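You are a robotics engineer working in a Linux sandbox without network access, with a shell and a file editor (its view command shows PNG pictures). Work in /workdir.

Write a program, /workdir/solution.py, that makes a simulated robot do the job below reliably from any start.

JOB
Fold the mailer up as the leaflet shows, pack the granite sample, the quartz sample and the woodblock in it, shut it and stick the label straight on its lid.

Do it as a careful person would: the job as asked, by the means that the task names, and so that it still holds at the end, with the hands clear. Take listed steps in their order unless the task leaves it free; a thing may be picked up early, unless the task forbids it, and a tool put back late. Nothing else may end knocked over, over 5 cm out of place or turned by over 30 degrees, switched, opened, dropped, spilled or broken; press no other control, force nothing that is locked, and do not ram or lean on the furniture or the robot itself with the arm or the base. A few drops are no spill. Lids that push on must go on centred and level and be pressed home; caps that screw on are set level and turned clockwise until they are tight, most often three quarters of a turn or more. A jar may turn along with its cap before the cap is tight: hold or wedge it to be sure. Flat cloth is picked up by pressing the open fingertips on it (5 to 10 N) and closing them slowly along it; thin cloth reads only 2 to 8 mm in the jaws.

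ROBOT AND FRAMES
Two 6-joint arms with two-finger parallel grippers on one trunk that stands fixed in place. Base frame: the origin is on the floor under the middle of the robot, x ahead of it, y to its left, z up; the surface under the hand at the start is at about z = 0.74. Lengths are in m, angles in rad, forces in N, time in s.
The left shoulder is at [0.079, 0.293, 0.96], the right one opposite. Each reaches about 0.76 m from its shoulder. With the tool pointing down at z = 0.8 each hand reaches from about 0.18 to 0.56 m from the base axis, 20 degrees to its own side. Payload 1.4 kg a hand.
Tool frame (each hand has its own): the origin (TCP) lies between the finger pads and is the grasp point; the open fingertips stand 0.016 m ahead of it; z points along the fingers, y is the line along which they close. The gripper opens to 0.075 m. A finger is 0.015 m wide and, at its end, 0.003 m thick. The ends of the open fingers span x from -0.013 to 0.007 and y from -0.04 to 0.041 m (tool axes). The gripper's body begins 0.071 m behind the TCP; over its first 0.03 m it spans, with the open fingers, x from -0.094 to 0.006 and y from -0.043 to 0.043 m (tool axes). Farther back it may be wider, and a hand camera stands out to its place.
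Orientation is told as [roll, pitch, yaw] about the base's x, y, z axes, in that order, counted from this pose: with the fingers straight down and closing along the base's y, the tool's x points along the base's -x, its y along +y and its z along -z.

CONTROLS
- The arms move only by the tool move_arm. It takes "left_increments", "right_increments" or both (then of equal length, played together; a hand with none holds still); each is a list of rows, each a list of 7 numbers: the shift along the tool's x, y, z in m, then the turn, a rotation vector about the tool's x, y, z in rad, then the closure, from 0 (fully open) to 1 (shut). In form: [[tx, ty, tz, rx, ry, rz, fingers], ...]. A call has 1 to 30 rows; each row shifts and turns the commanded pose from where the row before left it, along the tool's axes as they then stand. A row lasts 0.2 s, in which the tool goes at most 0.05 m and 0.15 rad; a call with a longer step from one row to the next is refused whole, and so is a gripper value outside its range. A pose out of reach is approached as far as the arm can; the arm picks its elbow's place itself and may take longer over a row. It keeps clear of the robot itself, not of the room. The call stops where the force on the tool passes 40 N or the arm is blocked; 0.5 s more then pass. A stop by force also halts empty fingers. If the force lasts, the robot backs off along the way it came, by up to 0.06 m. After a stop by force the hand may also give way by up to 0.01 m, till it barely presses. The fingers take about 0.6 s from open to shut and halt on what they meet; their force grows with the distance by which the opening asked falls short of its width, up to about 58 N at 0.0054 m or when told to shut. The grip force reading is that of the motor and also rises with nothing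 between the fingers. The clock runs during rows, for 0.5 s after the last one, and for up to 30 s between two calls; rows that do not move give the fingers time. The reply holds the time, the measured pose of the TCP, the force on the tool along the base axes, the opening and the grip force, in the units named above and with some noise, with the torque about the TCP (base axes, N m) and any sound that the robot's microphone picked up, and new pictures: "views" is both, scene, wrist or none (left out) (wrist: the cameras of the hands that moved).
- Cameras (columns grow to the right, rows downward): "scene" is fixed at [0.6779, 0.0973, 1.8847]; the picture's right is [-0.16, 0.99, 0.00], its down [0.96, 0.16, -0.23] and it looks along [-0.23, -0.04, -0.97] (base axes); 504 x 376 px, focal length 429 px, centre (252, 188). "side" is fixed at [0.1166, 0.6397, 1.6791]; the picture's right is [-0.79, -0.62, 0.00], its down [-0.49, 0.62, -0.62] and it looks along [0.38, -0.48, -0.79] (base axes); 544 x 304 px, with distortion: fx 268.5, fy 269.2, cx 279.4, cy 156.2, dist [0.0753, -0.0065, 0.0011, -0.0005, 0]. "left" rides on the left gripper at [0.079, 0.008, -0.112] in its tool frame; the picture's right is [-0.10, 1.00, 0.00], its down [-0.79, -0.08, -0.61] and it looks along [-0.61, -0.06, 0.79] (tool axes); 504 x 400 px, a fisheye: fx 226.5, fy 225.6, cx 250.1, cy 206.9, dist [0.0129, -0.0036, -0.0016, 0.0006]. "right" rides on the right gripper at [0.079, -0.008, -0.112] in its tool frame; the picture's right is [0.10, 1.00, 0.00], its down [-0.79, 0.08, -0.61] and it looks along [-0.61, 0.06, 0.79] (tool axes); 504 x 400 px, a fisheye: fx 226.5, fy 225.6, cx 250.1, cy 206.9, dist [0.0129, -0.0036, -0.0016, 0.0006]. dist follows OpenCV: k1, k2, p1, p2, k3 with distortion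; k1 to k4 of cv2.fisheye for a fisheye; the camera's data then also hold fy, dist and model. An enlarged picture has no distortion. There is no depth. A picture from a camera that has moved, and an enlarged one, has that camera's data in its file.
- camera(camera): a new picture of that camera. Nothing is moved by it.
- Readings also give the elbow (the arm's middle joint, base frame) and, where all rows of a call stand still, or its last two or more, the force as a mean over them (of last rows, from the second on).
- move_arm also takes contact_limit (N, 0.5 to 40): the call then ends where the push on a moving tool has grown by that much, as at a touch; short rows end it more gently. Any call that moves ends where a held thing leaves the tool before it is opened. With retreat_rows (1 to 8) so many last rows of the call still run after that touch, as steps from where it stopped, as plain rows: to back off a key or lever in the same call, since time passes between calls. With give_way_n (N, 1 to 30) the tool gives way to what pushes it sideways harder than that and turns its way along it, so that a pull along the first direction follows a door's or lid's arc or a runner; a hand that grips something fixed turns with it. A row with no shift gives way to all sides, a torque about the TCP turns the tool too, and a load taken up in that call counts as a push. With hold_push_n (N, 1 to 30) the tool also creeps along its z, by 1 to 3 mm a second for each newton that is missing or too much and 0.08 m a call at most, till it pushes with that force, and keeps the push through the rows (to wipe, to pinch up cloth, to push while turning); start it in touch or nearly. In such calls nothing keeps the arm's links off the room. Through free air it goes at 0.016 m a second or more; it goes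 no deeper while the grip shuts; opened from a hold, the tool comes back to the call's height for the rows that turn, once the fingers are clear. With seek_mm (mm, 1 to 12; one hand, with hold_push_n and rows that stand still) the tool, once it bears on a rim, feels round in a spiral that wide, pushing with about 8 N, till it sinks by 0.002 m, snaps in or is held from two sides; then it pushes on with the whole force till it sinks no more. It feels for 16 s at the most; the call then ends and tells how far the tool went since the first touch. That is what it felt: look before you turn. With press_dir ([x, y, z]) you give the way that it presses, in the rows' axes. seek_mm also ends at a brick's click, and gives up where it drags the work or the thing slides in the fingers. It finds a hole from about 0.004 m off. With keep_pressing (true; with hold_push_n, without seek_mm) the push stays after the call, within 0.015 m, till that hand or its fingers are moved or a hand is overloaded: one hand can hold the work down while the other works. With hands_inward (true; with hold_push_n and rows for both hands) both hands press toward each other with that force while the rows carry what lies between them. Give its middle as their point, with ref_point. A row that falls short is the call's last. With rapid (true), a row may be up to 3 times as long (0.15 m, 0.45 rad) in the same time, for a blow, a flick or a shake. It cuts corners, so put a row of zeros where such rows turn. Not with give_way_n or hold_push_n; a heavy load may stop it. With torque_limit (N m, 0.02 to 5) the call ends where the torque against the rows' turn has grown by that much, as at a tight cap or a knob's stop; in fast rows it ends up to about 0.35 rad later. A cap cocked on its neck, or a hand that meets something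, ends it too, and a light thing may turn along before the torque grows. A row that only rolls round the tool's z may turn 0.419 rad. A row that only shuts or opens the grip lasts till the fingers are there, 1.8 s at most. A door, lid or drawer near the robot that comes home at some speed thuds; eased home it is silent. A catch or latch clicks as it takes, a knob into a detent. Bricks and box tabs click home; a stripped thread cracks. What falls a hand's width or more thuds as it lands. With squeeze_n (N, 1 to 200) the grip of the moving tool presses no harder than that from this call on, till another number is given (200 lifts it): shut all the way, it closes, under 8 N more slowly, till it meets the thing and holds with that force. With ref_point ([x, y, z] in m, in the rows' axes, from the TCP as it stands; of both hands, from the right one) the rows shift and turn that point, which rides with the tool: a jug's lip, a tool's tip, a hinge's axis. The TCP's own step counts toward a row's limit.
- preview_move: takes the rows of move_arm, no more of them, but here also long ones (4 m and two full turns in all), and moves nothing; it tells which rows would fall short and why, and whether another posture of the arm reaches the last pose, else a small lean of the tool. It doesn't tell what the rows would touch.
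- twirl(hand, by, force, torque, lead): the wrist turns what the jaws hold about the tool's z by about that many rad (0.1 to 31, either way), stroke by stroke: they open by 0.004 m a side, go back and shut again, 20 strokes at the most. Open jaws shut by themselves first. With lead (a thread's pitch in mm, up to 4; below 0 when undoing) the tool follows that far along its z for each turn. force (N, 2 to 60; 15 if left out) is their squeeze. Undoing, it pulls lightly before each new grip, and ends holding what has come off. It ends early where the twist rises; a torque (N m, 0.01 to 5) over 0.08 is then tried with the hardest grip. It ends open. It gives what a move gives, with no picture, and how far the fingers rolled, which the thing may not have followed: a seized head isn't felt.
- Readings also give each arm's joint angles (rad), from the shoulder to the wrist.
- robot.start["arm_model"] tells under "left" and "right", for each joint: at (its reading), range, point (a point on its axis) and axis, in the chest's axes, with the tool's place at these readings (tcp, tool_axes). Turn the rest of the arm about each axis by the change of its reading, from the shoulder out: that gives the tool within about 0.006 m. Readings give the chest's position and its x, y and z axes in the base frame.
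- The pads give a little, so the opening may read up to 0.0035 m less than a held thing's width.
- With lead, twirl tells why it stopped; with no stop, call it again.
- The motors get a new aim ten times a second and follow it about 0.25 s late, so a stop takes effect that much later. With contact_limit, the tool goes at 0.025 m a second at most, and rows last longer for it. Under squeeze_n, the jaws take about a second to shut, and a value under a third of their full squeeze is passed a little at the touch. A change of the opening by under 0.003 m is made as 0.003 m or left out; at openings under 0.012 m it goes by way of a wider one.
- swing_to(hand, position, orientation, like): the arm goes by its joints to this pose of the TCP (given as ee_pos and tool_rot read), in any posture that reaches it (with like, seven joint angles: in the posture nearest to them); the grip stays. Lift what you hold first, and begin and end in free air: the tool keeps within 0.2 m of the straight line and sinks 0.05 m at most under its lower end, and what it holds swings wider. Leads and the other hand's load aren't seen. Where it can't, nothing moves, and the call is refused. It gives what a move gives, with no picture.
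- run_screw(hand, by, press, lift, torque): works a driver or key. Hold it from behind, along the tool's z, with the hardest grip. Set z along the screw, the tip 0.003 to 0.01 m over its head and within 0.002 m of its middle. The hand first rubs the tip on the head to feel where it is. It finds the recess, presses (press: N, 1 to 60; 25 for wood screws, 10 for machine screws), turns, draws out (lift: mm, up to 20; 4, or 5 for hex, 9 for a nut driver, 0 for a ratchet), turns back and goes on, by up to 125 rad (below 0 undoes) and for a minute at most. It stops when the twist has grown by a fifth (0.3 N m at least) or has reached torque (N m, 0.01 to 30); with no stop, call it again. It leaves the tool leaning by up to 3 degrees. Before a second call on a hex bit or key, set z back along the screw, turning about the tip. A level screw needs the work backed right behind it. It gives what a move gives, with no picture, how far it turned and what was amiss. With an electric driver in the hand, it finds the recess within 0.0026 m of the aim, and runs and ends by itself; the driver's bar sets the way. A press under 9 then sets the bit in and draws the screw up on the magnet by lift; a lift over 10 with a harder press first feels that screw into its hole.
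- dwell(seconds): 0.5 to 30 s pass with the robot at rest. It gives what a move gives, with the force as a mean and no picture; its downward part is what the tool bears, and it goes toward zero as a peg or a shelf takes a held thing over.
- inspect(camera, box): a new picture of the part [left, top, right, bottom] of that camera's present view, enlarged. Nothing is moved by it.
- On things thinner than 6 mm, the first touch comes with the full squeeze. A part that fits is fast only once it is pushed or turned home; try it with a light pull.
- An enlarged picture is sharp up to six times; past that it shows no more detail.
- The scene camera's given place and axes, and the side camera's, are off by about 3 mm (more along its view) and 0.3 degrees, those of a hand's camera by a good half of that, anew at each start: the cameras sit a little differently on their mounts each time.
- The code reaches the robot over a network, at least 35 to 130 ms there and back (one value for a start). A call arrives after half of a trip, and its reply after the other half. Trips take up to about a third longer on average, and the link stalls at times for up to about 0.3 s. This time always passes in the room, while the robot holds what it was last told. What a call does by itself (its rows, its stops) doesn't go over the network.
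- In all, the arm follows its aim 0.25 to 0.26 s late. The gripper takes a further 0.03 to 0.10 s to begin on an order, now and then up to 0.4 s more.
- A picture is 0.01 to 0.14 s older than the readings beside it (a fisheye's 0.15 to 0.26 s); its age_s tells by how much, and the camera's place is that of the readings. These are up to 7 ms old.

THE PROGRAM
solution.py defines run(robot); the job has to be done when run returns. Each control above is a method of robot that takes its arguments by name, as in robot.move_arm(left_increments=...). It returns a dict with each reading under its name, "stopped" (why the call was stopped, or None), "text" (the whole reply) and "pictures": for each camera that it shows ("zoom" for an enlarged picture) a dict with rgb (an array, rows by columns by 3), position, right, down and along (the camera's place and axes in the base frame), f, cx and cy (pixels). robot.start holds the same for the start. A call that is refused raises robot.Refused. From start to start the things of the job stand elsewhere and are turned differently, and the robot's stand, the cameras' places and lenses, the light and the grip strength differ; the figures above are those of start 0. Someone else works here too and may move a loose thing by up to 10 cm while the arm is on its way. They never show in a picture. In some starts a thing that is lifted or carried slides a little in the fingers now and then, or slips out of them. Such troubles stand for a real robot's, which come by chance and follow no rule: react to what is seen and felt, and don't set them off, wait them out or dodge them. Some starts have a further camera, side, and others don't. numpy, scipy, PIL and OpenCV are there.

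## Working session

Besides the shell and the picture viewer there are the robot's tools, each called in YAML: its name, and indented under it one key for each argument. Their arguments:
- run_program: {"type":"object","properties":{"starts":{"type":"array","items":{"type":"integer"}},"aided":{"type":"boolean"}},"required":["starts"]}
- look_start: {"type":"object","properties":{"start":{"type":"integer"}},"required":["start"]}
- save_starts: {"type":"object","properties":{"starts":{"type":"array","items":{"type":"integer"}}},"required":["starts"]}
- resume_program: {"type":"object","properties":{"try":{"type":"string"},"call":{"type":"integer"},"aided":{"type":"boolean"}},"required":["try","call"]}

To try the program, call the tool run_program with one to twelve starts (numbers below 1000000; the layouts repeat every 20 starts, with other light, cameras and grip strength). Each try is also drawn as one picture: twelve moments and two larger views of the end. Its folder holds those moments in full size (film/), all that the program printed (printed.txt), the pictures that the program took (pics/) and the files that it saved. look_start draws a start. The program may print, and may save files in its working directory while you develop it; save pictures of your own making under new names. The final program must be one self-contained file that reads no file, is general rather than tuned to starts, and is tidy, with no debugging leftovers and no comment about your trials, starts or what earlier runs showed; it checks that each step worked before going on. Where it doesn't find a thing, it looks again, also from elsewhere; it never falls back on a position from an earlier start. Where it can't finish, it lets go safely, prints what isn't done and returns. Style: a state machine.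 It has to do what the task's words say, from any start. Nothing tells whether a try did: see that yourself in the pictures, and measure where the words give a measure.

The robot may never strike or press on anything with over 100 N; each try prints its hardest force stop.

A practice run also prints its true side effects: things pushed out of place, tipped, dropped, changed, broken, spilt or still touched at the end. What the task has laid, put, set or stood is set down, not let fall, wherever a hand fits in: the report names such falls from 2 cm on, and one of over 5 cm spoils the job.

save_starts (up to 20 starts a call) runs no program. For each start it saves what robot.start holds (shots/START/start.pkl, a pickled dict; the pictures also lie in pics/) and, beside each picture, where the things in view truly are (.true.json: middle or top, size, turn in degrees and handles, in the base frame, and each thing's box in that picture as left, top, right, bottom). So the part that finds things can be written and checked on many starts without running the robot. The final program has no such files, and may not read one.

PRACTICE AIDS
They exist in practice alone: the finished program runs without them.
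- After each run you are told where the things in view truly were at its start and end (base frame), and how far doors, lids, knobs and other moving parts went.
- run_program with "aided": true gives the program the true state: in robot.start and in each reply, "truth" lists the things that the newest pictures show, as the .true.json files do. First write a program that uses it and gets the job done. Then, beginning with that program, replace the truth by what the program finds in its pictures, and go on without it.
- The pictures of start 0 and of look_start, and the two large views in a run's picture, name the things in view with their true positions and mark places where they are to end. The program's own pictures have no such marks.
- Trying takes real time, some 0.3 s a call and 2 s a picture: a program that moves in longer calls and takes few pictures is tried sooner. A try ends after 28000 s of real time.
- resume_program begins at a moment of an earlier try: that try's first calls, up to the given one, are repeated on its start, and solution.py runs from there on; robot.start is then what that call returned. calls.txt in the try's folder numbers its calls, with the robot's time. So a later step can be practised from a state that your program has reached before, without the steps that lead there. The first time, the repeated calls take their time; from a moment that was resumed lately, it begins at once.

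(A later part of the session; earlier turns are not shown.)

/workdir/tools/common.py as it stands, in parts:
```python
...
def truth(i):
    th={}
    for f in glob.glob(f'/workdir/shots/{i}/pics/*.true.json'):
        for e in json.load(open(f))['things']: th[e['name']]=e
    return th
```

```bash
cd /workdir; cat src/kin.py src/cam.py src/body.py; cat tools/dry.py
```

```text
import math
import numpy as np
from scipy.spatial.transform import Rotation

DOWN = np.diag([-1.0, 1.0, -1.0])
EX, EY, EZ = np.eye(3)
SIDE = {"left": 1.0, "right": -1.0}
Q_LOW = np.array([-2.58309, -1.53589, 0.03491, -1.53589, 0.03491, -2.05949])
Q_HIGH = np.array([3.01942, 2.05949, 3.05433, 1.53589, 3.10669, 2.05949])
Q_ZERO = np.array([0, 0, math.pi / 2, 0, math.pi / 2, 0])


def unit(v):
    v = np.asarray(v, float)
    return v / np.linalg.norm(v)


def rot(axis, angle):
    x, y, z = axis
    c, s = math.cos(angle), math.sin(angle)
    k = 1 - c
    return np.array([[c + x * x * k, x * y * k - z * s, x * z * k + y * s],
                     [x * y * k + z * s, c + y * y * k, y * z * k - x * s],
                     [x * z * k - y * s, y * z * k + x * s, c + z * z * k]])


def rotvec(R):
    return Rotation.from_matrix(R).as_rotvec()


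def from_rotvec(v):
    a = np.linalg.norm(v)
    return rot(v / a, a) if a > 1e-12 else np.eye(3)


def from_rpy(rpy):
    return Rotation.from_euler("xyz", rpy).as_matrix() @ DOWN


def to_rpy(R):
    return Rotation.from_matrix(R @ DOWN).as_euler("xyz")


def chain(hand, q):
    """Joint points, joint axes and the tool's pose (base frame) for six joint angles."""
    s = SIDE[hand]
    points = np.array([[0.06, 0, 0], [0.08, 0, 0], [0.08, 0, 0.264], [0.325, 0, 0.324],
                       [0.399, 0, 0.324], [0.4343, 0, 0.324], [0.5654, 0, 0.28]])
    axes = np.array([[0, 0, -s], [0, 1, 0], [0, 1, 0], [0, 1, 0], [0, 0, s], [-s, 0, 0]], float)
    R, p = np.eye(3), np.array([0.06, 0.3 * s, 0.96])
    P, A = [], []
    for j in range(6):
        P.append(p)
        A.append(R @ axes[j])
        R = R @ rot(axes[j], q[j] - Q_ZERO[j])
        p = p + R @ (points[j + 1] - points[j])
    return np.array(P), np.array(A), p, R @ np.array([[0, 0, 1.0], [0, 1, 0], [-1, 0, 0]])


def solve_arm(hand, p, R):
    """The elbow-up joint angles for a tool pose, or None where the wrist is out of reach."""
    s = SIDE[hand]
    z = R[:, 2]
    w = p - 0.044 * R[:, 0] - 0.1664 * z - np.array([0.06, 0.3 * s, 0.96])
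    turn = math.atan2(w[1], w[0])
    B = rot(EZ, -turn)
    w, z, y = B @ w, B @ z, B @ R[:, 1]
    pitch = math.atan2(-z[2], z[0])
    if pitch < -math.pi / 2:
        pitch += 2 * math.pi
    swing = math.asin(max(-1.0, min(1.0, z[1])))
    y = (rot(EY, pitch) @ rot(EZ, swing)).T @ y
    roll = math.atan2(y[2], y[1])
    x, h = w[0] - 0.02 - 0.074 * math.cos(pitch), w[2] + 0.074 * math.sin(pitch)
    upper, fore, d = 0.264, math.hypot(0.245, 0.06), math.hypot(x, h)
    c = (d * d - upper * upper - fore * fore) / (2 * upper * fore)
    if abs(c) > 1:
        return None
    bend = math.acos(c)
    q2 = math.atan2(x, h) - math.atan2(fore * math.sin(bend), upper + fore * c)
    q3 = bend + math.atan2(0.06, 0.245)
    q4 = pitch - q2 - (q3 - math.pi / 2)
    return np.array([-s * turn, q2, q3, q4, math.pi / 2 + s * swing, -s * roll])


def margin(hand, p, R):
    """How far (rad) the nearest joint stays from its stop at this pose; below 0 it is out of reach."""
    q = solve_arm(hand, p, R)
    if q is None:
        return -9.0
    return float(min((q - Q_LOW).min(), (Q_HIGH - q).min(), q[2] - 0.3))


STIFFNESS = np.array([80.0, 80.0, 80.0, 10.0, 10.0, 10.0])


def pushed(hand, p, R, point, force):
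    """The pose to command so that the soft arm, standing at (p, R), bears on `point` with `force`."""
    q = solve_arm(hand, p, R)
    if q is None or not np.any(force):
        return p, R
    P, A, _, _ = chain(hand, q)
    _, _, p, R = chain(hand, q + np.cross(A, point - P) @ force / STIFFNESS)
    return p, R
import cv2


class Picture:
    """One camera picture with its projection."""

    def __init__(self, data):
        self.rgb = np.asarray(data["rgb"])
        self.position = np.array(data["position"], float)
        self.axes = np.array([data["right"], data["down"], data["along"]], float)
        self.f = np.array([data["f"], data.get("fy", data["f"])], float)
        self.centre = np.array([data["cx"], data["cy"]], float) - 0.5
        self.dist = np.array(data.get("dist", [0] * 5), float)
        self.model = data.get("model", "pinhole")

    def project(self, points):
        c = (np.asarray(points, float) - self.position) @ self.axes.T
        x, y, z = c[..., 0], c[..., 1], c[..., 2]
        k = self.dist
        if self.model == "fisheye":
            r = np.maximum(np.hypot(x, y), 1e-9)
            t = np.arctan2(r, z)
            t2 = t * t
            s = t * (1 + t2 * (k[0] + t2 * (k[1] + t2 * (k[2] + t2 * k[3])))) / r
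            x, y = x * s, y * s
        else:
            z = np.maximum(z, 1e-3)
            x, y = x / z, y / z
            r2 = np.minimum(x * x + y * y, 4.0)
            s = 1 + r2 * (k[0] + r2 * (k[1] + r2 * k[4]))
            x, y = (x * s + 2 * k[2] * x * y + k[3] * (r2 + 2 * x * x),
                    y * s + 2 * k[3] * x * y + k[2] * (r2 + 2 * y * y))
        return np.stack([x, y], -1) * self.f + self.centre

    def rays(self, pixels):
        n = (np.asarray(pixels, float).reshape(-1, 2) - self.centre) / self.f
        k = self.dist
        if self.model == "fisheye":
            d = np.maximum(np.hypot(n[:, 0], n[:, 1]), 1e-9)
            t = d.copy()
            for _ in range(8):
                t2 = t * t
                t = d / (1 + t2 * (k[0] + t2 * (k[1] + t2 * (k[2] + t2 * k[3]))))
            c = np.c_[n * (np.sin(t) / d)[:, None], np.cos(t)]
        else:
            n = cv2.undistortPoints(n[:, None], np.eye(3), k)[:, 0]
            c = np.c_[n, np.ones(len(n))]
        return c @ self.axes

    def on_level(self, pixels, z):
        r = self.rays(pixels)
        return self.position + r * ((z - self.position[2]) / r[:, 2])[:, None]

    def sample(self, points, image=None):
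        uv = self.project(points).astype(np.float32)
        return cv2.remap(self.rgb if image is None else image, uv[..., 0], uv[..., 1], cv2.INTER_LINEAR)
from scipy.spatial import cKDTree

TIP = 0.016
FINGER = np.array([[0, -5, 2.5], [20, -23, 7], [30, -33, 9], [52, -54, 19], [68, -94, 26], [80, -94, 27]]) * 1e-3


def hand_cloud(opening, pitch=0.008):
    """Points on the hand's skin in the tool's frame."""
    pts = []
    for h in np.r_[0, 0.004, np.arange(0.008, 0.081, pitch)]:
        x0, t = np.interp(h, FINGER[:, 0], FINGER[:, 1]), np.interp(h, FINGER[:, 0], FINGER[:, 2])
        for x in np.linspace(x0, 0.007, int((0.007 - x0) / pitch) + 2):
            pts += [(x, s * (opening / 2 + y), h) for s in (-1, 1) for y in (0, t / 2, t)]
    pts += [(x, y, h) for x in np.linspace(-0.096, 0.007, 11) for y in np.linspace(-0.043, 0.043, 9) for h in (0.08, 0.105)]
    pts += [(-0.044 + 0.029 * math.cos(a), 0.029 * math.sin(a), h)
            for a in np.linspace(0, 6.28, 16) for h in np.arange(0.11, 0.17, 0.011)]
    pts += [(-0.093, y, 0.126) for y in (-0.016, 0, 0.016)]
    pts += [(x, 0, 0.138) for x in np.arange(-0.01, 0.08, 0.01)]
    pts += [(0.088 + a, y, 0.138 + b) for a, b in ((0.016, 0), (0, 0.016), (-0.016, 0), (0, -0.016)) for y in (-0.019, 0, 0.019)]
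    pts = np.array(pts)
    pts[:, 2] = TIP - pts[:, 2]
    return pts


def arm_balls(hand, q):
    """Centres and radii of balls that cover the arm from its shoulder to its wrist."""
    P, A, _, _ = chain(hand, q)
    balls = []
    for a, b, r in ((P[1], P[2], 0.045), (P[2], P[3], 0.045), (P[3], P[4], 0.045)):
        balls += [(*(a + (b - a) * k), r) for k in np.linspace(0, 1, int(np.linalg.norm(b - a) / 0.03) + 2)]
    balls += [(*(P[4] + A[4] * SIDE[hand] * k), 0.037) for k in (0.03, 0.06)]
    return np.array(balls)
"""dry run: python3 tools/dry.py start [file] ; reports joint margins, hand-hand gap, table gap"""
exec(open('/workdir/tools/common.py').read());exec(open('/workdir/src/body.py').read())
import functools
@functools.lru_cache(None)
def cloud(w): return hand_cloud(w*0.001)
def gaps(st):
    C={};B={};out={}
    for h,(p,R,w) in st.items():
        C[h]=cloud(int(round(w*200))*5)@R.T+p;q=solve_arm(h,p,R);out['m'+h[0]]=margin(h,p,R)
        B[h]=arm_balls(h,q) if q is not None else np.array([[0,0,5.,0]])
        out['cam'+h[0]]=C[h][-12:,2].min()-0.74
        allp=np.r_[np.c_[C[h],np.zeros(len(C[h]))],B[h][8:]]
        d=np.maximum(np.abs(allp[:,:3]-[0.0,0,0.865])-[0.13,0.39,0.025],0);out['body'+h[0]]=(np.linalg.norm(d,axis=1)-allp[:,3]).min()
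    d=cKDTree(C['left']).query(C['right'])[0].min()
    for a,b in (('left','right'),('right','left')):
        d=min(d,(cKDTree(C[a]).query(B[b][:,:3])[0]-B[b][:,3]).min())
    d=min(d,(np.linalg.norm(B['left'][:,None,:3]-B['right'][None,:,:3],axis=2)-B['left'][:,None,3]-B['right'][None,:,3]).min())
    out['hh']=d
    return out
class Fake:
    class Refused(Exception): pass
    def __init__(s,i,start=None):
        s.start=start or pickle.load(open(f'/workdir/shots/{i%20}/start.pkl','rb'))
        if 'truth' not in s.start: s.start['truth']=list(truth(i%20).values())
        s.st={h:(np.array(s.start[h+'_ee_pos']),from_rpy(s.start[h+'_tool_rot']),s.start[h+'_width']) for h in SIDE};s.t=0;s.n=0;s.quiet=False
        s.pics=pickle.load(open(f'/workdir/shots/{i%20}/start.pkl','rb'))['pictures']
    def reply(s):
        r={'stopped':None,'text':'t: 0','t':s.t,'truth':s.start['truth'],'pictures':dict(s.pics,zoom=s.pics['scene'])}
        for h,(p,R,w) in s.st.items():
            q=solve_arm(h,p,R)
            r.update({h+'_ee_pos':list(p),h+'_tool_rot':list(to_rpy(R)),h+'_width':w,h+'_wrist_force':[0,0,0],h+'_finger_force':0,h+'_joint angles':list(np.insert(q if q is not None else np.zeros(6),2,0))})
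        return r
    def move_arm(s,left_increments=None,right_increments=None,**k):
        s.n+=1;rows={'left':left_increments,'right':right_increments};n=len(left_increments or right_increments);worst={}
        assert n<=30
        for i in range(n):
            for h,r in rows.items():
                if r:
                    p,R,w=s.st[h];x=np.array(r[i]);assert np.linalg.norm(x[:3])<=0.05 and np.linalg.norm(x[3:6])<=0.15,x
                    s.st[h]=(p+R@x[:3],R@from_rotvec(x[3:6]),0.075*(1-x[6]))
            for key,v in gaps(s.st).items(): worst[key]=min(worst.get(key,9),v)
        s.t+=0.2*n+0.6
        lim={'m':0.06,'c':0.025,'b':0.02,'h':0.02}
        bad={k:round(float(v),3) for k,v in worst.items() if v<lim[k[0]]}
        if bad: print('call',s.n,'t %.1f'%s.t,bad)
        return s.reply()
    def camera(s,**k): s.n+=1;return s.reply()
    inspect=camera
    def dwell(s,seconds): s.n+=1;s.t+=seconds;return s.reply()
if __name__=='__main__':
    import warnings;warnings.simplefilter('ignore')
    src=open('/workdir/solution.py').read();os.makedirs('/tmp/dry',exist_ok=True);os.chdir('/tmp/dry')
    for i in sys.argv[1:]:
        ns={};exec(src,ns);f=Fake(int(i));print('start',i);ns['run'](f);print('  end t=%.0f calls %d'%(f.t,f.n))
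```

run_program:
  starts: [2,12,17]
  aided: true

```text
start 2: the program ran to its end; ended at 34 s after 18 calls; force stops 0; side effects: sample box is still touched; sample box back is still touched; picture: runs/009_start2/film.png
truly, at the start (base frame, m): mailer middle [0.415, 0.061, 0.741], turned -70.0 degrees; granite sample middle [0.54, 0.474, 0.749], turned 45.0 degrees; mailer inside top [0.418, 0.063, 0.743], turned -70.0 degrees; quartz sample middle [0.612, 0.324, 0.749], turned 15.0 degrees; woodblock middle [0.342, -0.261, 0.749], turned -23.0 degrees; label middle [0.596, -0.253, 0.815], turned -88.0 degrees; mailer right front ear middle [0.373, -0.088, 0.741], turned to -0.0 degrees (shut 90.0, open 0.0); mailer front wall middle [0.33, 0.031, 0.741], turned to 0.0 degrees (shut 90.0, open 0.0); mailer right outer wall middle [0.46, -0.066, 0.741], turned to -0.0 degrees (shut 90.0, open 0.0); mailer right wall top middle [0.472, -0.099, 0.741], turned to 0.0 degrees (shut 90.0, open 0.0); mailer right inner wall middle [0.484, -0.131, 0.741], turned to 0.0 degrees (shut 90.0, open 0.0); mailer right back ear middle [0.541, -0.027, 0.741], turned to 0.0 degrees (shut 90.0, open 0.0); mailer left front ear middle [0.288, 0.15, 0.741], turned to -0.0 degrees (shut 90.0, open 0.0); mailer back wall middle [0.5, 0.092, 0.741], turned to -0.0 degrees (shut 90.0, open 0.0); mailer left inner wall middle [0.345, 0.253, 0.741], turned to 0.0 degrees (shut 90.0, open 0.0); mailer left outer wall middle [0.369, 0.188, 0.741], turned to -0.0 degrees (shut 90.0, open 0.0)
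truly, at the end (base frame, m): mailer middle [0.426, 0.063, 0.741], turned -66.0 degrees; granite sample middle [0.54, 0.474, 0.749], turned 45.0 degrees; mailer inside top [0.429, 0.065, 0.743], turned -66.0 degrees; quartz sample middle [0.612, 0.324, 0.749], turned 15.0 degrees; woodblock middle [0.342, -0.261, 0.749], turned -23.0 degrees; label middle [0.596, -0.253, 0.815], turned -88.0 degrees; mailer front wall middle [0.343, 0.027, 0.742], turned to 0.2 degrees (shut 90.0, open 0.0); mailer left back ear middle [0.456, 0.215, 0.742], turned to 0.1 degrees (shut 90.0, open 0.0); mailer left outer wall middle [0.371, 0.187, 0.741], turned to 0.0 degrees (shut 90.0, open 0.0); mailer back wall middle [0.509, 0.1, 0.741], turned to 0.0 degrees (shut 90.0, open 0.0); mailer right front ear middle [0.396, -0.088, 0.742], turned to 0.0 degrees (shut 90.0, open 0.0); mailer left wall top middle [0.357, 0.219, 0.742], turned to -0.0 degrees (shut 90.0, open 0.0); mailer right outer wall middle [0.481, -0.06, 0.742], turned to 0.0 degrees (shut 90.0, open 0.0); mailer left lid wing middle [0.543, 0.242, 0.742], turned to 0.1 degrees (shut 90.0, open 0.0); mailer left inner wall middle [0.343, 0.25, 0.742], turned to -0.0 degrees (shut 90.0, open 0.0); mailer lid middle [0.59, 0.137, 0.741], turned to 0.0 degrees (shut 90.0, open 0.0)
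truly, parts that move: mailer right front ear turns from 90 (shut) to 0 (open) degrees: -0 at the start, -0 to -0 on the way, 0 at the end; mailer front wall turns from 90 (shut) to 0 (open) degrees: 0 at the start, 0 to 0.3 on the way, 0.2 at the end; mailer right outer wall turns from 90 (shut) to 0 (open) degrees: -0 at the start, -0 to -0 on the way, 0 at the end; mailer right wall top turns from 90 (shut) to 0 (open) degrees: 0 at the start, 0 to 0 on the way, 0 at the end; mailer right inner wall turns from 90 (shut) to 0 (open) degrees: 0 at the start, 0 to 0 on the way, 0 at the end; mailer right back ear turns from 90 (shut) to 0 (open) degrees: 0 at the start, 0 to 0 on the way, 0 at the end; mailer left front ear turns from 90 (shut) to 0 (open) degrees: -0 at the start, -0 to -0 on the way, -0 at the end; mailer back wall turns from 90 (shut) to 0 (open) degrees: -0 at the start, -0 to -0 on the way, 0 at the end

start 12: the program ran to its end; ended at 33 s after 18 calls; force stops 0; side effects: sample box is still touched; picture: runs/009_start12/film.png
truly, at the start (base frame, m): mailer middle [0.426, 0.05, 0.741], turned -74.0 degrees; granite sample middle [0.358, 0.374, 0.749], turned 96.0 degrees; mailer inside top [0.43, 0.052, 0.743], turned -74.0 degrees; quartz sample middle [0.451, 0.307, 0.749], turned 0.0 degrees; woodblock middle [0.331, -0.282, 0.749], turned -76.0 degrees; label middle [0.525, -0.244, 0.815], turned -72.0 degrees; mailer left front ear middle [0.305, 0.147, 0.741], turned to -0.0 degrees (shut 90.0, open 0.0); mailer left outer wall middle [0.389, 0.18, 0.741], turned to -0.0 degrees (shut 90.0, open 0.0); mailer left wall top middle [0.379, 0.214, 0.741], turned to 0.0 degrees (shut 90.0, open 0.0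); mailer left inner wall middle [0.37, 0.247, 0.741], turned to 0.0 degrees (shut 90.0, open 0.0); mailer front wall middle [0.339, 0.026, 0.741], turned to 0.0 degrees (shut 90.0, open 0.0); mailer right front ear middle [0.375, -0.095, 0.741], turned to -0.0 degrees (shut 90.0, open 0.0); mailer left back ear middle [0.477, 0.196, 0.741], turned to 0.0 degrees (shut 90.0, open 0.0); mailer back wall middle [0.513, 0.075, 0.741], turned to -0.0 degrees (shut 90.0, open 0.0); mailer right outer wall middle [0.463, -0.079, 0.741], turned to -0.0 degrees (shut 90.0, open 0.0); mailer right wall top middle [0.473, -0.113, 0.741], turned to 0.0 degrees (shut 90.0, open 0.0)
truly, at the end (base frame, m): mailer middle [0.426, 0.05, 0.741], turned -74.0 degrees; granite sample middle [0.358, 0.374, 0.749], turned 96.0 degrees; mailer inside top [0.43, 0.052, 0.743], turned -74.0 degrees; quartz sample middle [0.451, 0.307, 0.749], turned 0.0 degrees; woodblock middle [0.331, -0.282, 0.749], turned -76.0 degrees; label middle [0.525, -0.244, 0.815], turned -72.0 degrees; mailer left outer wall middle [0.389, 0.18, 0.742], turned to -0.0 degrees (shut 90.0, open 0.0); mailer right outer wall middle [0.463, -0.079, 0.742], turned to 0.0 degrees (shut 90.0, open 0.0); mailer left wall top middle [0.379, 0.214, 0.742], turned to 0.4 degrees (shut 90.0, open 0.0); mailer left inner wall middle [0.37, 0.247, 0.742], turned to 0.5 degrees (shut 90.0, open 0.0); mailer right wall top middle [0.473, -0.113, 0.742], turned to -0.0 degrees (shut 90.0, open 0.0); mailer left back ear middle [0.477, 0.196, 0.742], turned to -0.0 degrees (shut 90.0, open 0.0); mailer right back ear middle [0.546, -0.046, 0.742], turned to 0.0 degrees (shut 90.0, open 0.0); mailer left front ear middle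 [0.306, 0.147, 0.742], turned to -0.0 degrees (shut 90.0, open 0.0); mailer right front ear middle [0.375, -0.095, 0.742], turned to 0.0 degrees (shut 90.0, open 0.0); mailer right inner wall middle [0.482, -0.146, 0.742], turned to -0.0 degrees (shut 90.0, open 0.0)
truly, parts that move: mailer left front ear turns from 90 (shut) to 0 (open) degrees: -0 at the start, -0 to -0 on the way, -0 at the end; mailer left outer wall turns from 90 (shut) to 0 (open) degrees: -0 at the start, -0 to -0 on the way, -0 at the end; mailer left wall top turns from 90 (shut) to 0 (open) degrees: 0 at the start, 0 to 0.4 on the way, 0.4 at the end; mailer left inner wall turns from 90 (shut) to 0 (open) degrees: 0 at the start, 0 to 0.5 on the way, 0.5 at the end; mailer front wall turns from 90 (shut) to 0 (open) degrees: 0 at the start, 0 to 0 on the way, -0 at the end; mailer right front ear turns from 90 (shut) to 0 (open) degrees: -0 at the start, -0 to -0 on the way, 0 at the end; mailer left back ear turns from 90 (shut) to 0 (open) degrees: 0 at the start, 0 to 0 on the way, -0 at the end; mailer back wall turns from 90 (shut) to 0 (open) degrees: -0 at the start, -0 to -0 on the way, 0 at the end

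start 17: the program ran to its end; ended at 33 s after 18 calls; force stops 0; side effects: sample box front is still touched; picture: runs/009_start17/film.png
truly, at the start (base frame, m): mailer middle [0.449, 0.017, 0.741], turned -102.0 degrees; granite sample middle [0.299, 0.302, 0.749], turned 5.0 degrees; mailer inside top [0.453, 0.017, 0.743], turned -102.0 degrees; quartz sample middle [0.437, 0.355, 0.749], turned 76.0 degrees; woodblock middle [0.316, -0.298, 0.749], turned 171.0 degrees; label middle [0.524, -0.238, 0.815], turned -121.0 degrees; mailer left front ear middle [0.388, 0.16, 0.741], turned to -0.0 degrees (shut 90.0, open 0.0); mailer right front ear middle [0.335, -0.087, 0.741], turned to -0.0 degrees (shut 90.0, open 0.0); mailer left outer wall middle [0.477, 0.149, 0.741], turned to -0.0 degrees (shut 90.0, open 0.0); mailer left wall top middle [0.485, 0.183, 0.741], turned to 0.0 degrees (shut 90.0, open 0.0); mailer front wall middle [0.361, 0.036, 0.741], turned to 0.0 degrees (shut 90.0, open 0.0); mailer left inner wall middle [0.492, 0.217, 0.741], turned to 0.0 degrees (shut 90.0, open 0.0); mailer right outer wall middle [0.42, -0.115, 0.741], turned to -0.0 degrees (shut 90.0, open 0.0); mailer right wall top middle [0.413, -0.149, 0.741], turned to 0.0 degrees (shut 90.0, open 0.0); mailer right inner wall middle [0.406, -0.182, 0.741], turned to 0.0 degrees (shut 90.0, open 0.0); mailer left back ear middle [0.563, 0.122, 0.741], turned to 0.0 degrees (shut 90.0, open 0.0)
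truly, at the end (base frame, m): mailer middle [0.449, 0.017, 0.742], turned -102.0 degrees; granite sample middle [0.299, 0.302, 0.749], turned 5.0 degrees; mailer inside top [0.453, 0.017, 0.743], turned -102.0 degrees; quartz sample middle [0.437, 0.355, 0.749], turned 76.0 degrees; woodblock middle [0.316, -0.298, 0.749], turned 171.0 degrees; label middle [0.524, -0.238, 0.815], turned -121.0 degrees; mailer left front ear middle [0.385, 0.145, 0.765], turned to 63.4 degrees (shut 90.0, open 0.0); mailer right outer wall middle [0.42, -0.115, 0.742], turned to 0.0 degrees (shut 90.0, open 0.0); mailer right front ear middle [0.335, -0.087, 0.741], turned to 0.0 degrees (shut 90.0, open 0.0); mailer front wall middle [0.361, 0.036, 0.741], turned to 0.0 degrees (shut 90.0, open 0.0); mailer right wall top middle [0.413, -0.149, 0.742], turned to -0.0 degrees (shut 90.0, open 0.0); mailer left outer wall middle [0.477, 0.149, 0.742], turned to -0.0 degrees (shut 90.0, open 0.0); mailer left wall top middle [0.485, 0.183, 0.742], turned to -0.0 degrees (shut 90.0, open 0.0); mailer right inner wall middle [0.406, -0.182, 0.742], turned to -0.0 degrees (shut 90.0, open 0.0); mailer left inner wall middle [0.492, 0.217, 0.742], turned to -0.0 degrees (shut 90.0, open 0.0); mailer right back ear middle [0.509, -0.125, 0.742], turned to 0.0 degrees (shut 90.0, open 0.0)
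truly, parts that move: mailer left front ear turns from 90 (shut) to 0 (open) degrees: -0 at the start, -0 to 123.2 on the way, 63.4 at the end; mailer right front ear turns from 90 (shut) to 0 (open) degrees: -0 at the start, -0 to -0 on the way, 0 at the end; mailer left outer wall turns from 90 (shut) to 0 (open) degrees: -0 at the start, -0 to -0 on the way, -0 at the end; mailer left wall top turns from 90 (shut) to 0 (open) degrees: 0 at the start, 0 to 0 on the way, -0 at the end; mailer front wall turns from 90 (shut) to 0 (open) degrees: 0 at the start, 0 to 0 on the way, 0 at the end; mailer left inner wall turns from 90 (shut) to 0 (open) degrees: 0 at the start, 0 to 0 on the way, -0 at the end; mailer right outer wall turns from 90 (shut) to 0 (open) degrees: -0 at the start, -0 to -0 on the way, 0 at the end; mailer right wall top turns from 90 (shut) to 0 (open) degrees: 0 at the start, 0 to 0 on the way, -0 at the end
```

```bash
cd /workdir; for d in runs/009_start2 runs/009_start12 runs/009_start17; do echo == $d; cat $d/log.txt; done
```

```text
== runs/009_start2
hold #1 t=6.2 l aim [-65.  52.   2.] is [-68.5  51.    1.8] F [  0.1  -0.5 -16.1] w 0.075
down #1 t=6.2 r aim [  55. -129.    0.] is [  55.7 -128.8    2.2] F [-0.2  0.7 -3.2] w 0.075
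edge #2 t=8.0 r aim [  55. -122.    0.] is [  59.7 -116.4    2.8] F [-1.6  7.4 -0.8] w 0.075
lift #3 t=11.8 r aim [  55. -110.   37.] is [ 51.3 -54.   49.9] F [0.  1.  0.1] w 0.075
      [ 2. 11.  1.] 4.0 0 {}
free #5 t=13.2 r aim [  55. -118.   41.] is [  56.  -117.2   41.5] F [ 0.8 -2.1  1.5] w 0.075
      [ 2. 11.  1.] 4.0 0 {}
under #7 t=15.3 r aim [  55. -104.   23.] is [  55.2 -105.6   21. ] F [ 0.6 -2.   0.9] w 0.075
      [ 2. 11.  1.] 4.0 0 {}
held #9 t=18.4 r aim [ 55. -59.  46.] is [ 53.7 -42.5  52.1] F [-0.6  1.9  0.2] w 0.075
      [ 2. 11.  1.] 4.0 0 {}
free #11 t=20.0 r aim [  55. -115.   22.] is [  55.2 -114.9   23.7] F [ 0.9 -1.7  0.7] w 0.075
      [ 2. 11.  1.] 4.0 0 {}
held #13 t=23.5 r aim [ 55. -33.  38.] is [ 55.3 -21.5  41.4] F [-0.4  1.8  0. ] w 0.075
      [ 2. 11.  1.] 4.0 0 {}
free #15 t=25.2 r aim [  55. -115.   22.] is [  53.2 -116.4   21.6] F [-0.9 -0.3 -0.2] w 0.075
      [ 2. 11.  1.] 4.0 0 {}
later #17 t=25.2 r aim [  55. -115.   22.] is [  53.2 -116.4   21.6] F [-0.9 -0.3 -0.2] w 0.075
      [ 2. 11.  1.] 4.0 0 {}
== runs/009_start12
hold #1 t=6.4 r aim [70. -0.  2.] is [72.   0.4  5.4] F [ -0.5   2.7 -17.5] w 0.0747
down #1 t=6.4 l aim [-242.    0.    0.] is [-242.9    0.3   -0.1] F [ 0.3  0.4 -0.3] w 0.075
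edge #2 t=8.2 l aim [-234.    0.    0.] is [-230.5    1.4   -0.9] F [ 3.   0.9 -0.1] w 0.075
lift #3 t=12.0 l aim [-231.    0.   32.] is [-221.2    0.6   28. ] F [0.6 0.1 0.6] w 0.075
      [0. 0. 1.] 0.0 0 {'liw': 0.5, 'lwt': 0.4}
free #5 t=13.2 l aim [-240.    0.   33.] is [-239.6    0.7   31.8] F [ 1.1  0.2 -0.6] w 0.075
      [0. 0. 1.] 0.0 0 {'liw': 0.5, 'lwt': 0.4}
under #7 t=15.1 l aim [-163.    0.   30.] is [-161.2    1.7   32. ] F [1.3 0.5 0.3] w 0.075
      [0. 0. 1.] 0.0 0 {'lwt': 0.4, 'liw': 0.5}
held #9 t=18.2 l aim [-103.    0.   46.] is [-99.9   2.6  47.7] F [ 1.5  1.2 -0.5] w 0.075
      [0. 0. 1.] 0.0 0 {'lwt': 0.4}
free #11 t=19.9 l aim [-159.    0.   22.] is [-158.2    3.5   25.1] F [-0.1 -1.2  0.2] w 0.075
      [0. 0. 1.] 0.0 0 {'lwt': 0.4, 'liw': 0.5}
held #13 t=23.0 l aim [-77.   0.  38.] is [-74.3   1.3  39.5] F [ 1.1  1.2 -0.4] w 0.075
      [0. 0. 1.] 0.0 0 {'lwt': 0.4}
free #15 t=24.6 l aim [-159.    0.   22.] is [-159.8    0.2   22.8] F [ 0.1  0.1 -0.2] w 0.075
      [0. 0. 1.] 0.0 0 {'lwt': 0.4, 'liw': 0.5}
later #17 t=24.6 l aim [-159.    0.   22.] is [-159.8    0.2   22.8] F [ 0.1  0.1 -0.2] w 0.075
      [0. 0. 1.] 0.0 0 {'lwt': 0.4, 'liw': 0.5}
== runs/009_start17
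hold #1 t=5.8 r aim [ 70. -40.   2.] is [ 70.3 -41.6   5. ] F [  0.3  -1.4 -17.4] w 0.0747
down #1 t=5.8 l aim [-162.  -86.    0.] is [-162.5  -84.8    0.6] F [-0.  -0.2 -1. ] w 0.0751
edge #2 t=7.6 l aim [-155.  -86.    0.] is [-154.2  -85.2    0.5] F [ 4.4 -0.4 -1.6] w 0.0751
lift #3 t=11.4 l aim [-144.  -86.   32.] is [-148.2  -85.    26.8] F [ 3.9 -0.2 -0.2] w 0.0751
      [0. 0. 1.] 0.0 0 {'lfe': 28.1}
free #5 t=12.7 l aim [-153.  -86.   37.] is [-153.1  -87.5   35.3] F [-0.2 -1.7  1. ] w 0.0751
      [0. 0. 2.] 0.0 0 {'lfe': 8.6}
under #7 t=14.6 l aim [-139.  -86.   20.] is [-151.6  -85.7   18.6] F [ 1.  -1.7  1.6] w 0.0751
      [0. 0. 2.] 0.0 0 {'lfe': 21.3}
held #9 t=17.5 l aim [-100.  -86.   39.] is [-105.5  -86.1   41.7] F [ 1.1  0.3 -0.9] w 0.0751
      [0. 0. 2.] 0.0 0 {'lfe': 85.9}
free #11 t=19.2 l aim [-150.  -86.   20.] is [-149.9  -83.8   22.4] F [-0.8 -2.   0.9] w 0.0751
      [0. 0. 2.] 0.0 0 {'lfe': 42.6}
held #13 t=22.1 l aim [-78. -86.  33.] is [-81.6 -86.7  34.1] F [ 1.2  1.5 -0.8] w 0.0751
      [0. 0. 2.] 0.0 0 {'lfe': 123.2}
free #15 t=23.7 l aim [-150.  -86.   20.] is [-149.6  -85.9   23.1] F [-1.   0.2 -1.2] w 0.0751
      [0. 0. 2.] 0.0 0 {'lfe': 63.4}
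later #17 t=23.7 l aim [-150.  -86.   20.] is [-149.6  -85.9   23.1] F [-1.   0.2 -1.2] w 0.0751
      [0. 0. 2.] 0.0 0 {'lfe': 63.4}
```

```bash
cd /workdir
cat tools/common.py; python3 - <<'E'
exec(open('/workdir/tools/common.py').read())
for i in range(20):
    t=truth(i);f=lambda n:(np.round(t[n]['centre'][:2],2).tolist(),t[n]['yaw']) if n in t else None
    print(i,f('mailer'),f('label'),f('granite sample'),f('quartz sample'),f('woodblock'))
E
```

```text
import sys,json,pickle,glob,os
exec(open('/workdir/src/kin.py').read());exec(open('/workdir/src/cam.py').read())
from PIL import Image,ImageDraw
np.set_printoptions(precision=4,suppress=True,linewidth=200)
def load(f):
    f=f[:-4] if f.endswith('.png') else f
    d=json.load(open(f+'.json'));d['rgb']=np.array(Image.open(f+'.png').convert('RGB'));return Picture(d)
def plane(pic,o,a,b,ra,rb,res,grid=0.01):
    A,B=np.meshgrid(np.arange(ra[0],ra[1],res),np.arange(rb[1],rb[0],-res))
    im=Image.fromarray(pic.sample(o+A[...,None]*a+B[...,None]*b))
    if grid:
        d=ImageDraw.Draw(im,'RGBA')
        for k in range(int(np.ceil(ra[0]/grid)),int(ra[1]/grid)+1):
            x=(k*grid-ra[0])/res;d.line([x,0,x,im.height],fill=(0,255,255,160 if k%5==0 else 50))
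            if k%2==0:d.text((x+1,0),str(round(k*grid*1000)),fill=(255,255,0))
        for k in range(int(np.ceil(rb[0]/grid)),int(rb[1]/grid)+1):
            y=(rb[1]-k*grid)/res;d.line([0,y,im.width,y],fill=(0,255,255,160 if k%5==0 else 50))
            if k%2==0:d.text((0,y),str(round(k*grid*1000)),fill=(255,255,0))
    return im
HALF=np.array([(0,-111),(8,-114),(11,-122),(100.5,-122),(100.5,-120.5),(130,-118.5),(155,-104),(155,-61.5),(167,-60.5),(167,-56.5),(234.5,-53.5),(234.5,53.5),(167,56.5),(167,60.5),(155,61.5),(155,104),(130,118.5),(100.5,120.5),(100,126.5),(110,131),(120,139),(130,150),(138,161),(146.5,174),(146.5,211.5),(92.5,230),(92.5,237),(87.5,237),(87.5,272),(86,280),(81,287.5),(74,292.5),(65,294)])*1e-3
OUT=np.r_[HALF,HALF[::-1]*[-1,1]]
def truth(i):
    th={}
    for f in glob.glob(f'/workdir/shots/{i}/pics/*.true.json'):
        for e in json.load(open(f))['things']: th[e['name']]=e
    return th
0 ([0.4, 0.05], -116.0) ([0.69, -0.27], -117.0) ([0.3, 0.35], 43.0) ([0.42, 0.34], 120.0) ([0.51, -0.25], -13.0)
1 ([0.35, 0.12], -74.0) ([0.39, -0.31], -99.0) ([0.38, 0.47], 8.0) ([0.51, 0.46], 43.0) ([0.26, -0.22], 59.0)
2 ([0.42, 0.06], -70.0) ([0.6, -0.25], -88.0) ([0.54, 0.47], 45.0) ([0.61, 0.32], 15.0) ([0.34, -0.26], -23.0)
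3 ([0.45, -0.04], -106.0) ([0.57, -0.39], -88.0) ([0.54, 0.38], -96.0) ([0.63, 0.22], 64.0) ([0.43, -0.45], -84.0)
4 ([0.47, -0.09], 31.0) ([0.64, -0.39], -65.0) ([0.41, 0.34], 153.0) ([0.5, 0.32], -141.0) ([0.45, -0.38], 160.0)
5 ([0.36, 0.13], -118.0) ([0.62, -0.23], -105.0) ([0.37, 0.4], 160.0) ([0.5, 0.37], -61.0) ([0.36, -0.21], 49.0)
6 ([0.49, -0.03], 14.0) ([0.44, -0.25], -98.0) ([0.29, 0.24], 67.0) ([0.4, 0.41], 116.0) ([0.27, -0.18], 28.0)
7 ([0.47, 0.16], -138.0) ([0.48, -0.27], -88.0) ([0.52, 0.36], 75.0) ([0.35, 0.42], -122.0) ([0.39, -0.16], 75.0)
8 ([0.34, 0.09], -82.0) ([0.48, -0.32], -82.0) ([0.36, 0.37], 77.0) ([0.47, 0.33], -34.0) ([0.36, -0.37], 57.0)
9 ([0.45, 0.1], -47.0) ([0.53, -0.19], -95.0) ([0.34, 0.44], -150.0) ([0.46, 0.43], 153.0) ([0.46, -0.28], 39.0)
10 ([0.45, 0.16], 49.0) ([0.55, -0.13], -98.0) ([0.6, 0.43], -116.0) ([0.33, 0.42], -109.0) ([0.39, -0.28], 125.0)
11 ([0.45, 0.02], -151.0) ([0.48, -0.41], -81.0) ([0.58, 0.38], 67.0) ([0.43, 0.4], -141.0) ([0.37, -0.32], 72.0)
12 ([0.43, 0.05], -74.0) ([0.52, -0.24], -72.0) ([0.36, 0.37], 96.0) ([0.45, 0.31], 0.0) ([0.33, -0.28], -76.0)
13 ([0.45, 0.33], 157.0) ([0.66, -0.08], -107.0) ([0.54, 0.53], -96.0) ([0.65, 0.42], 12.0) ([0.44, -0.26], -174.0)
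14 ([0.47, 0.07], 57.0) ([0.61, -0.31], -70.0) ([0.48, 0.32], 91.0) ([0.62, 0.34], -149.0) ([0.47, -0.37], 66.0)
15 ([0.5, 0.13], 164.0) ([0.7, -0.19], -81.0) ([0.67, 0.32], 136.0) ([0.41, 0.31], -77.0) ([0.51, -0.28], -91.0)
16 ([0.35, 0.0], 29.0) ([0.41, -0.26], -63.0) ([0.36, 0.37], 68.0) ([0.53, 0.45], -139.0) ([0.31, -0.27], -148.0)
17 ([0.45, 0.02], -102.0) ([0.52, -0.24], -121.0) ([0.3, 0.3], 5.0) ([0.44, 0.36], 76.0) ([0.32, -0.3], 171.0)
18 ([0.46, 0.19], -84.0) ([0.69, -0.21], -67.0) ([0.39, 0.47], 37.0) ([0.54, 0.43], 91.0) ([0.36, -0.2], 129.0)
19 ([0.42, 0.18], 137.0) ([0.49, -0.22], -81.0) ([0.34, 0.4], 135.0) ([0.49, 0.38], -50.0) ([0.32, -0.2], -46.0)
```

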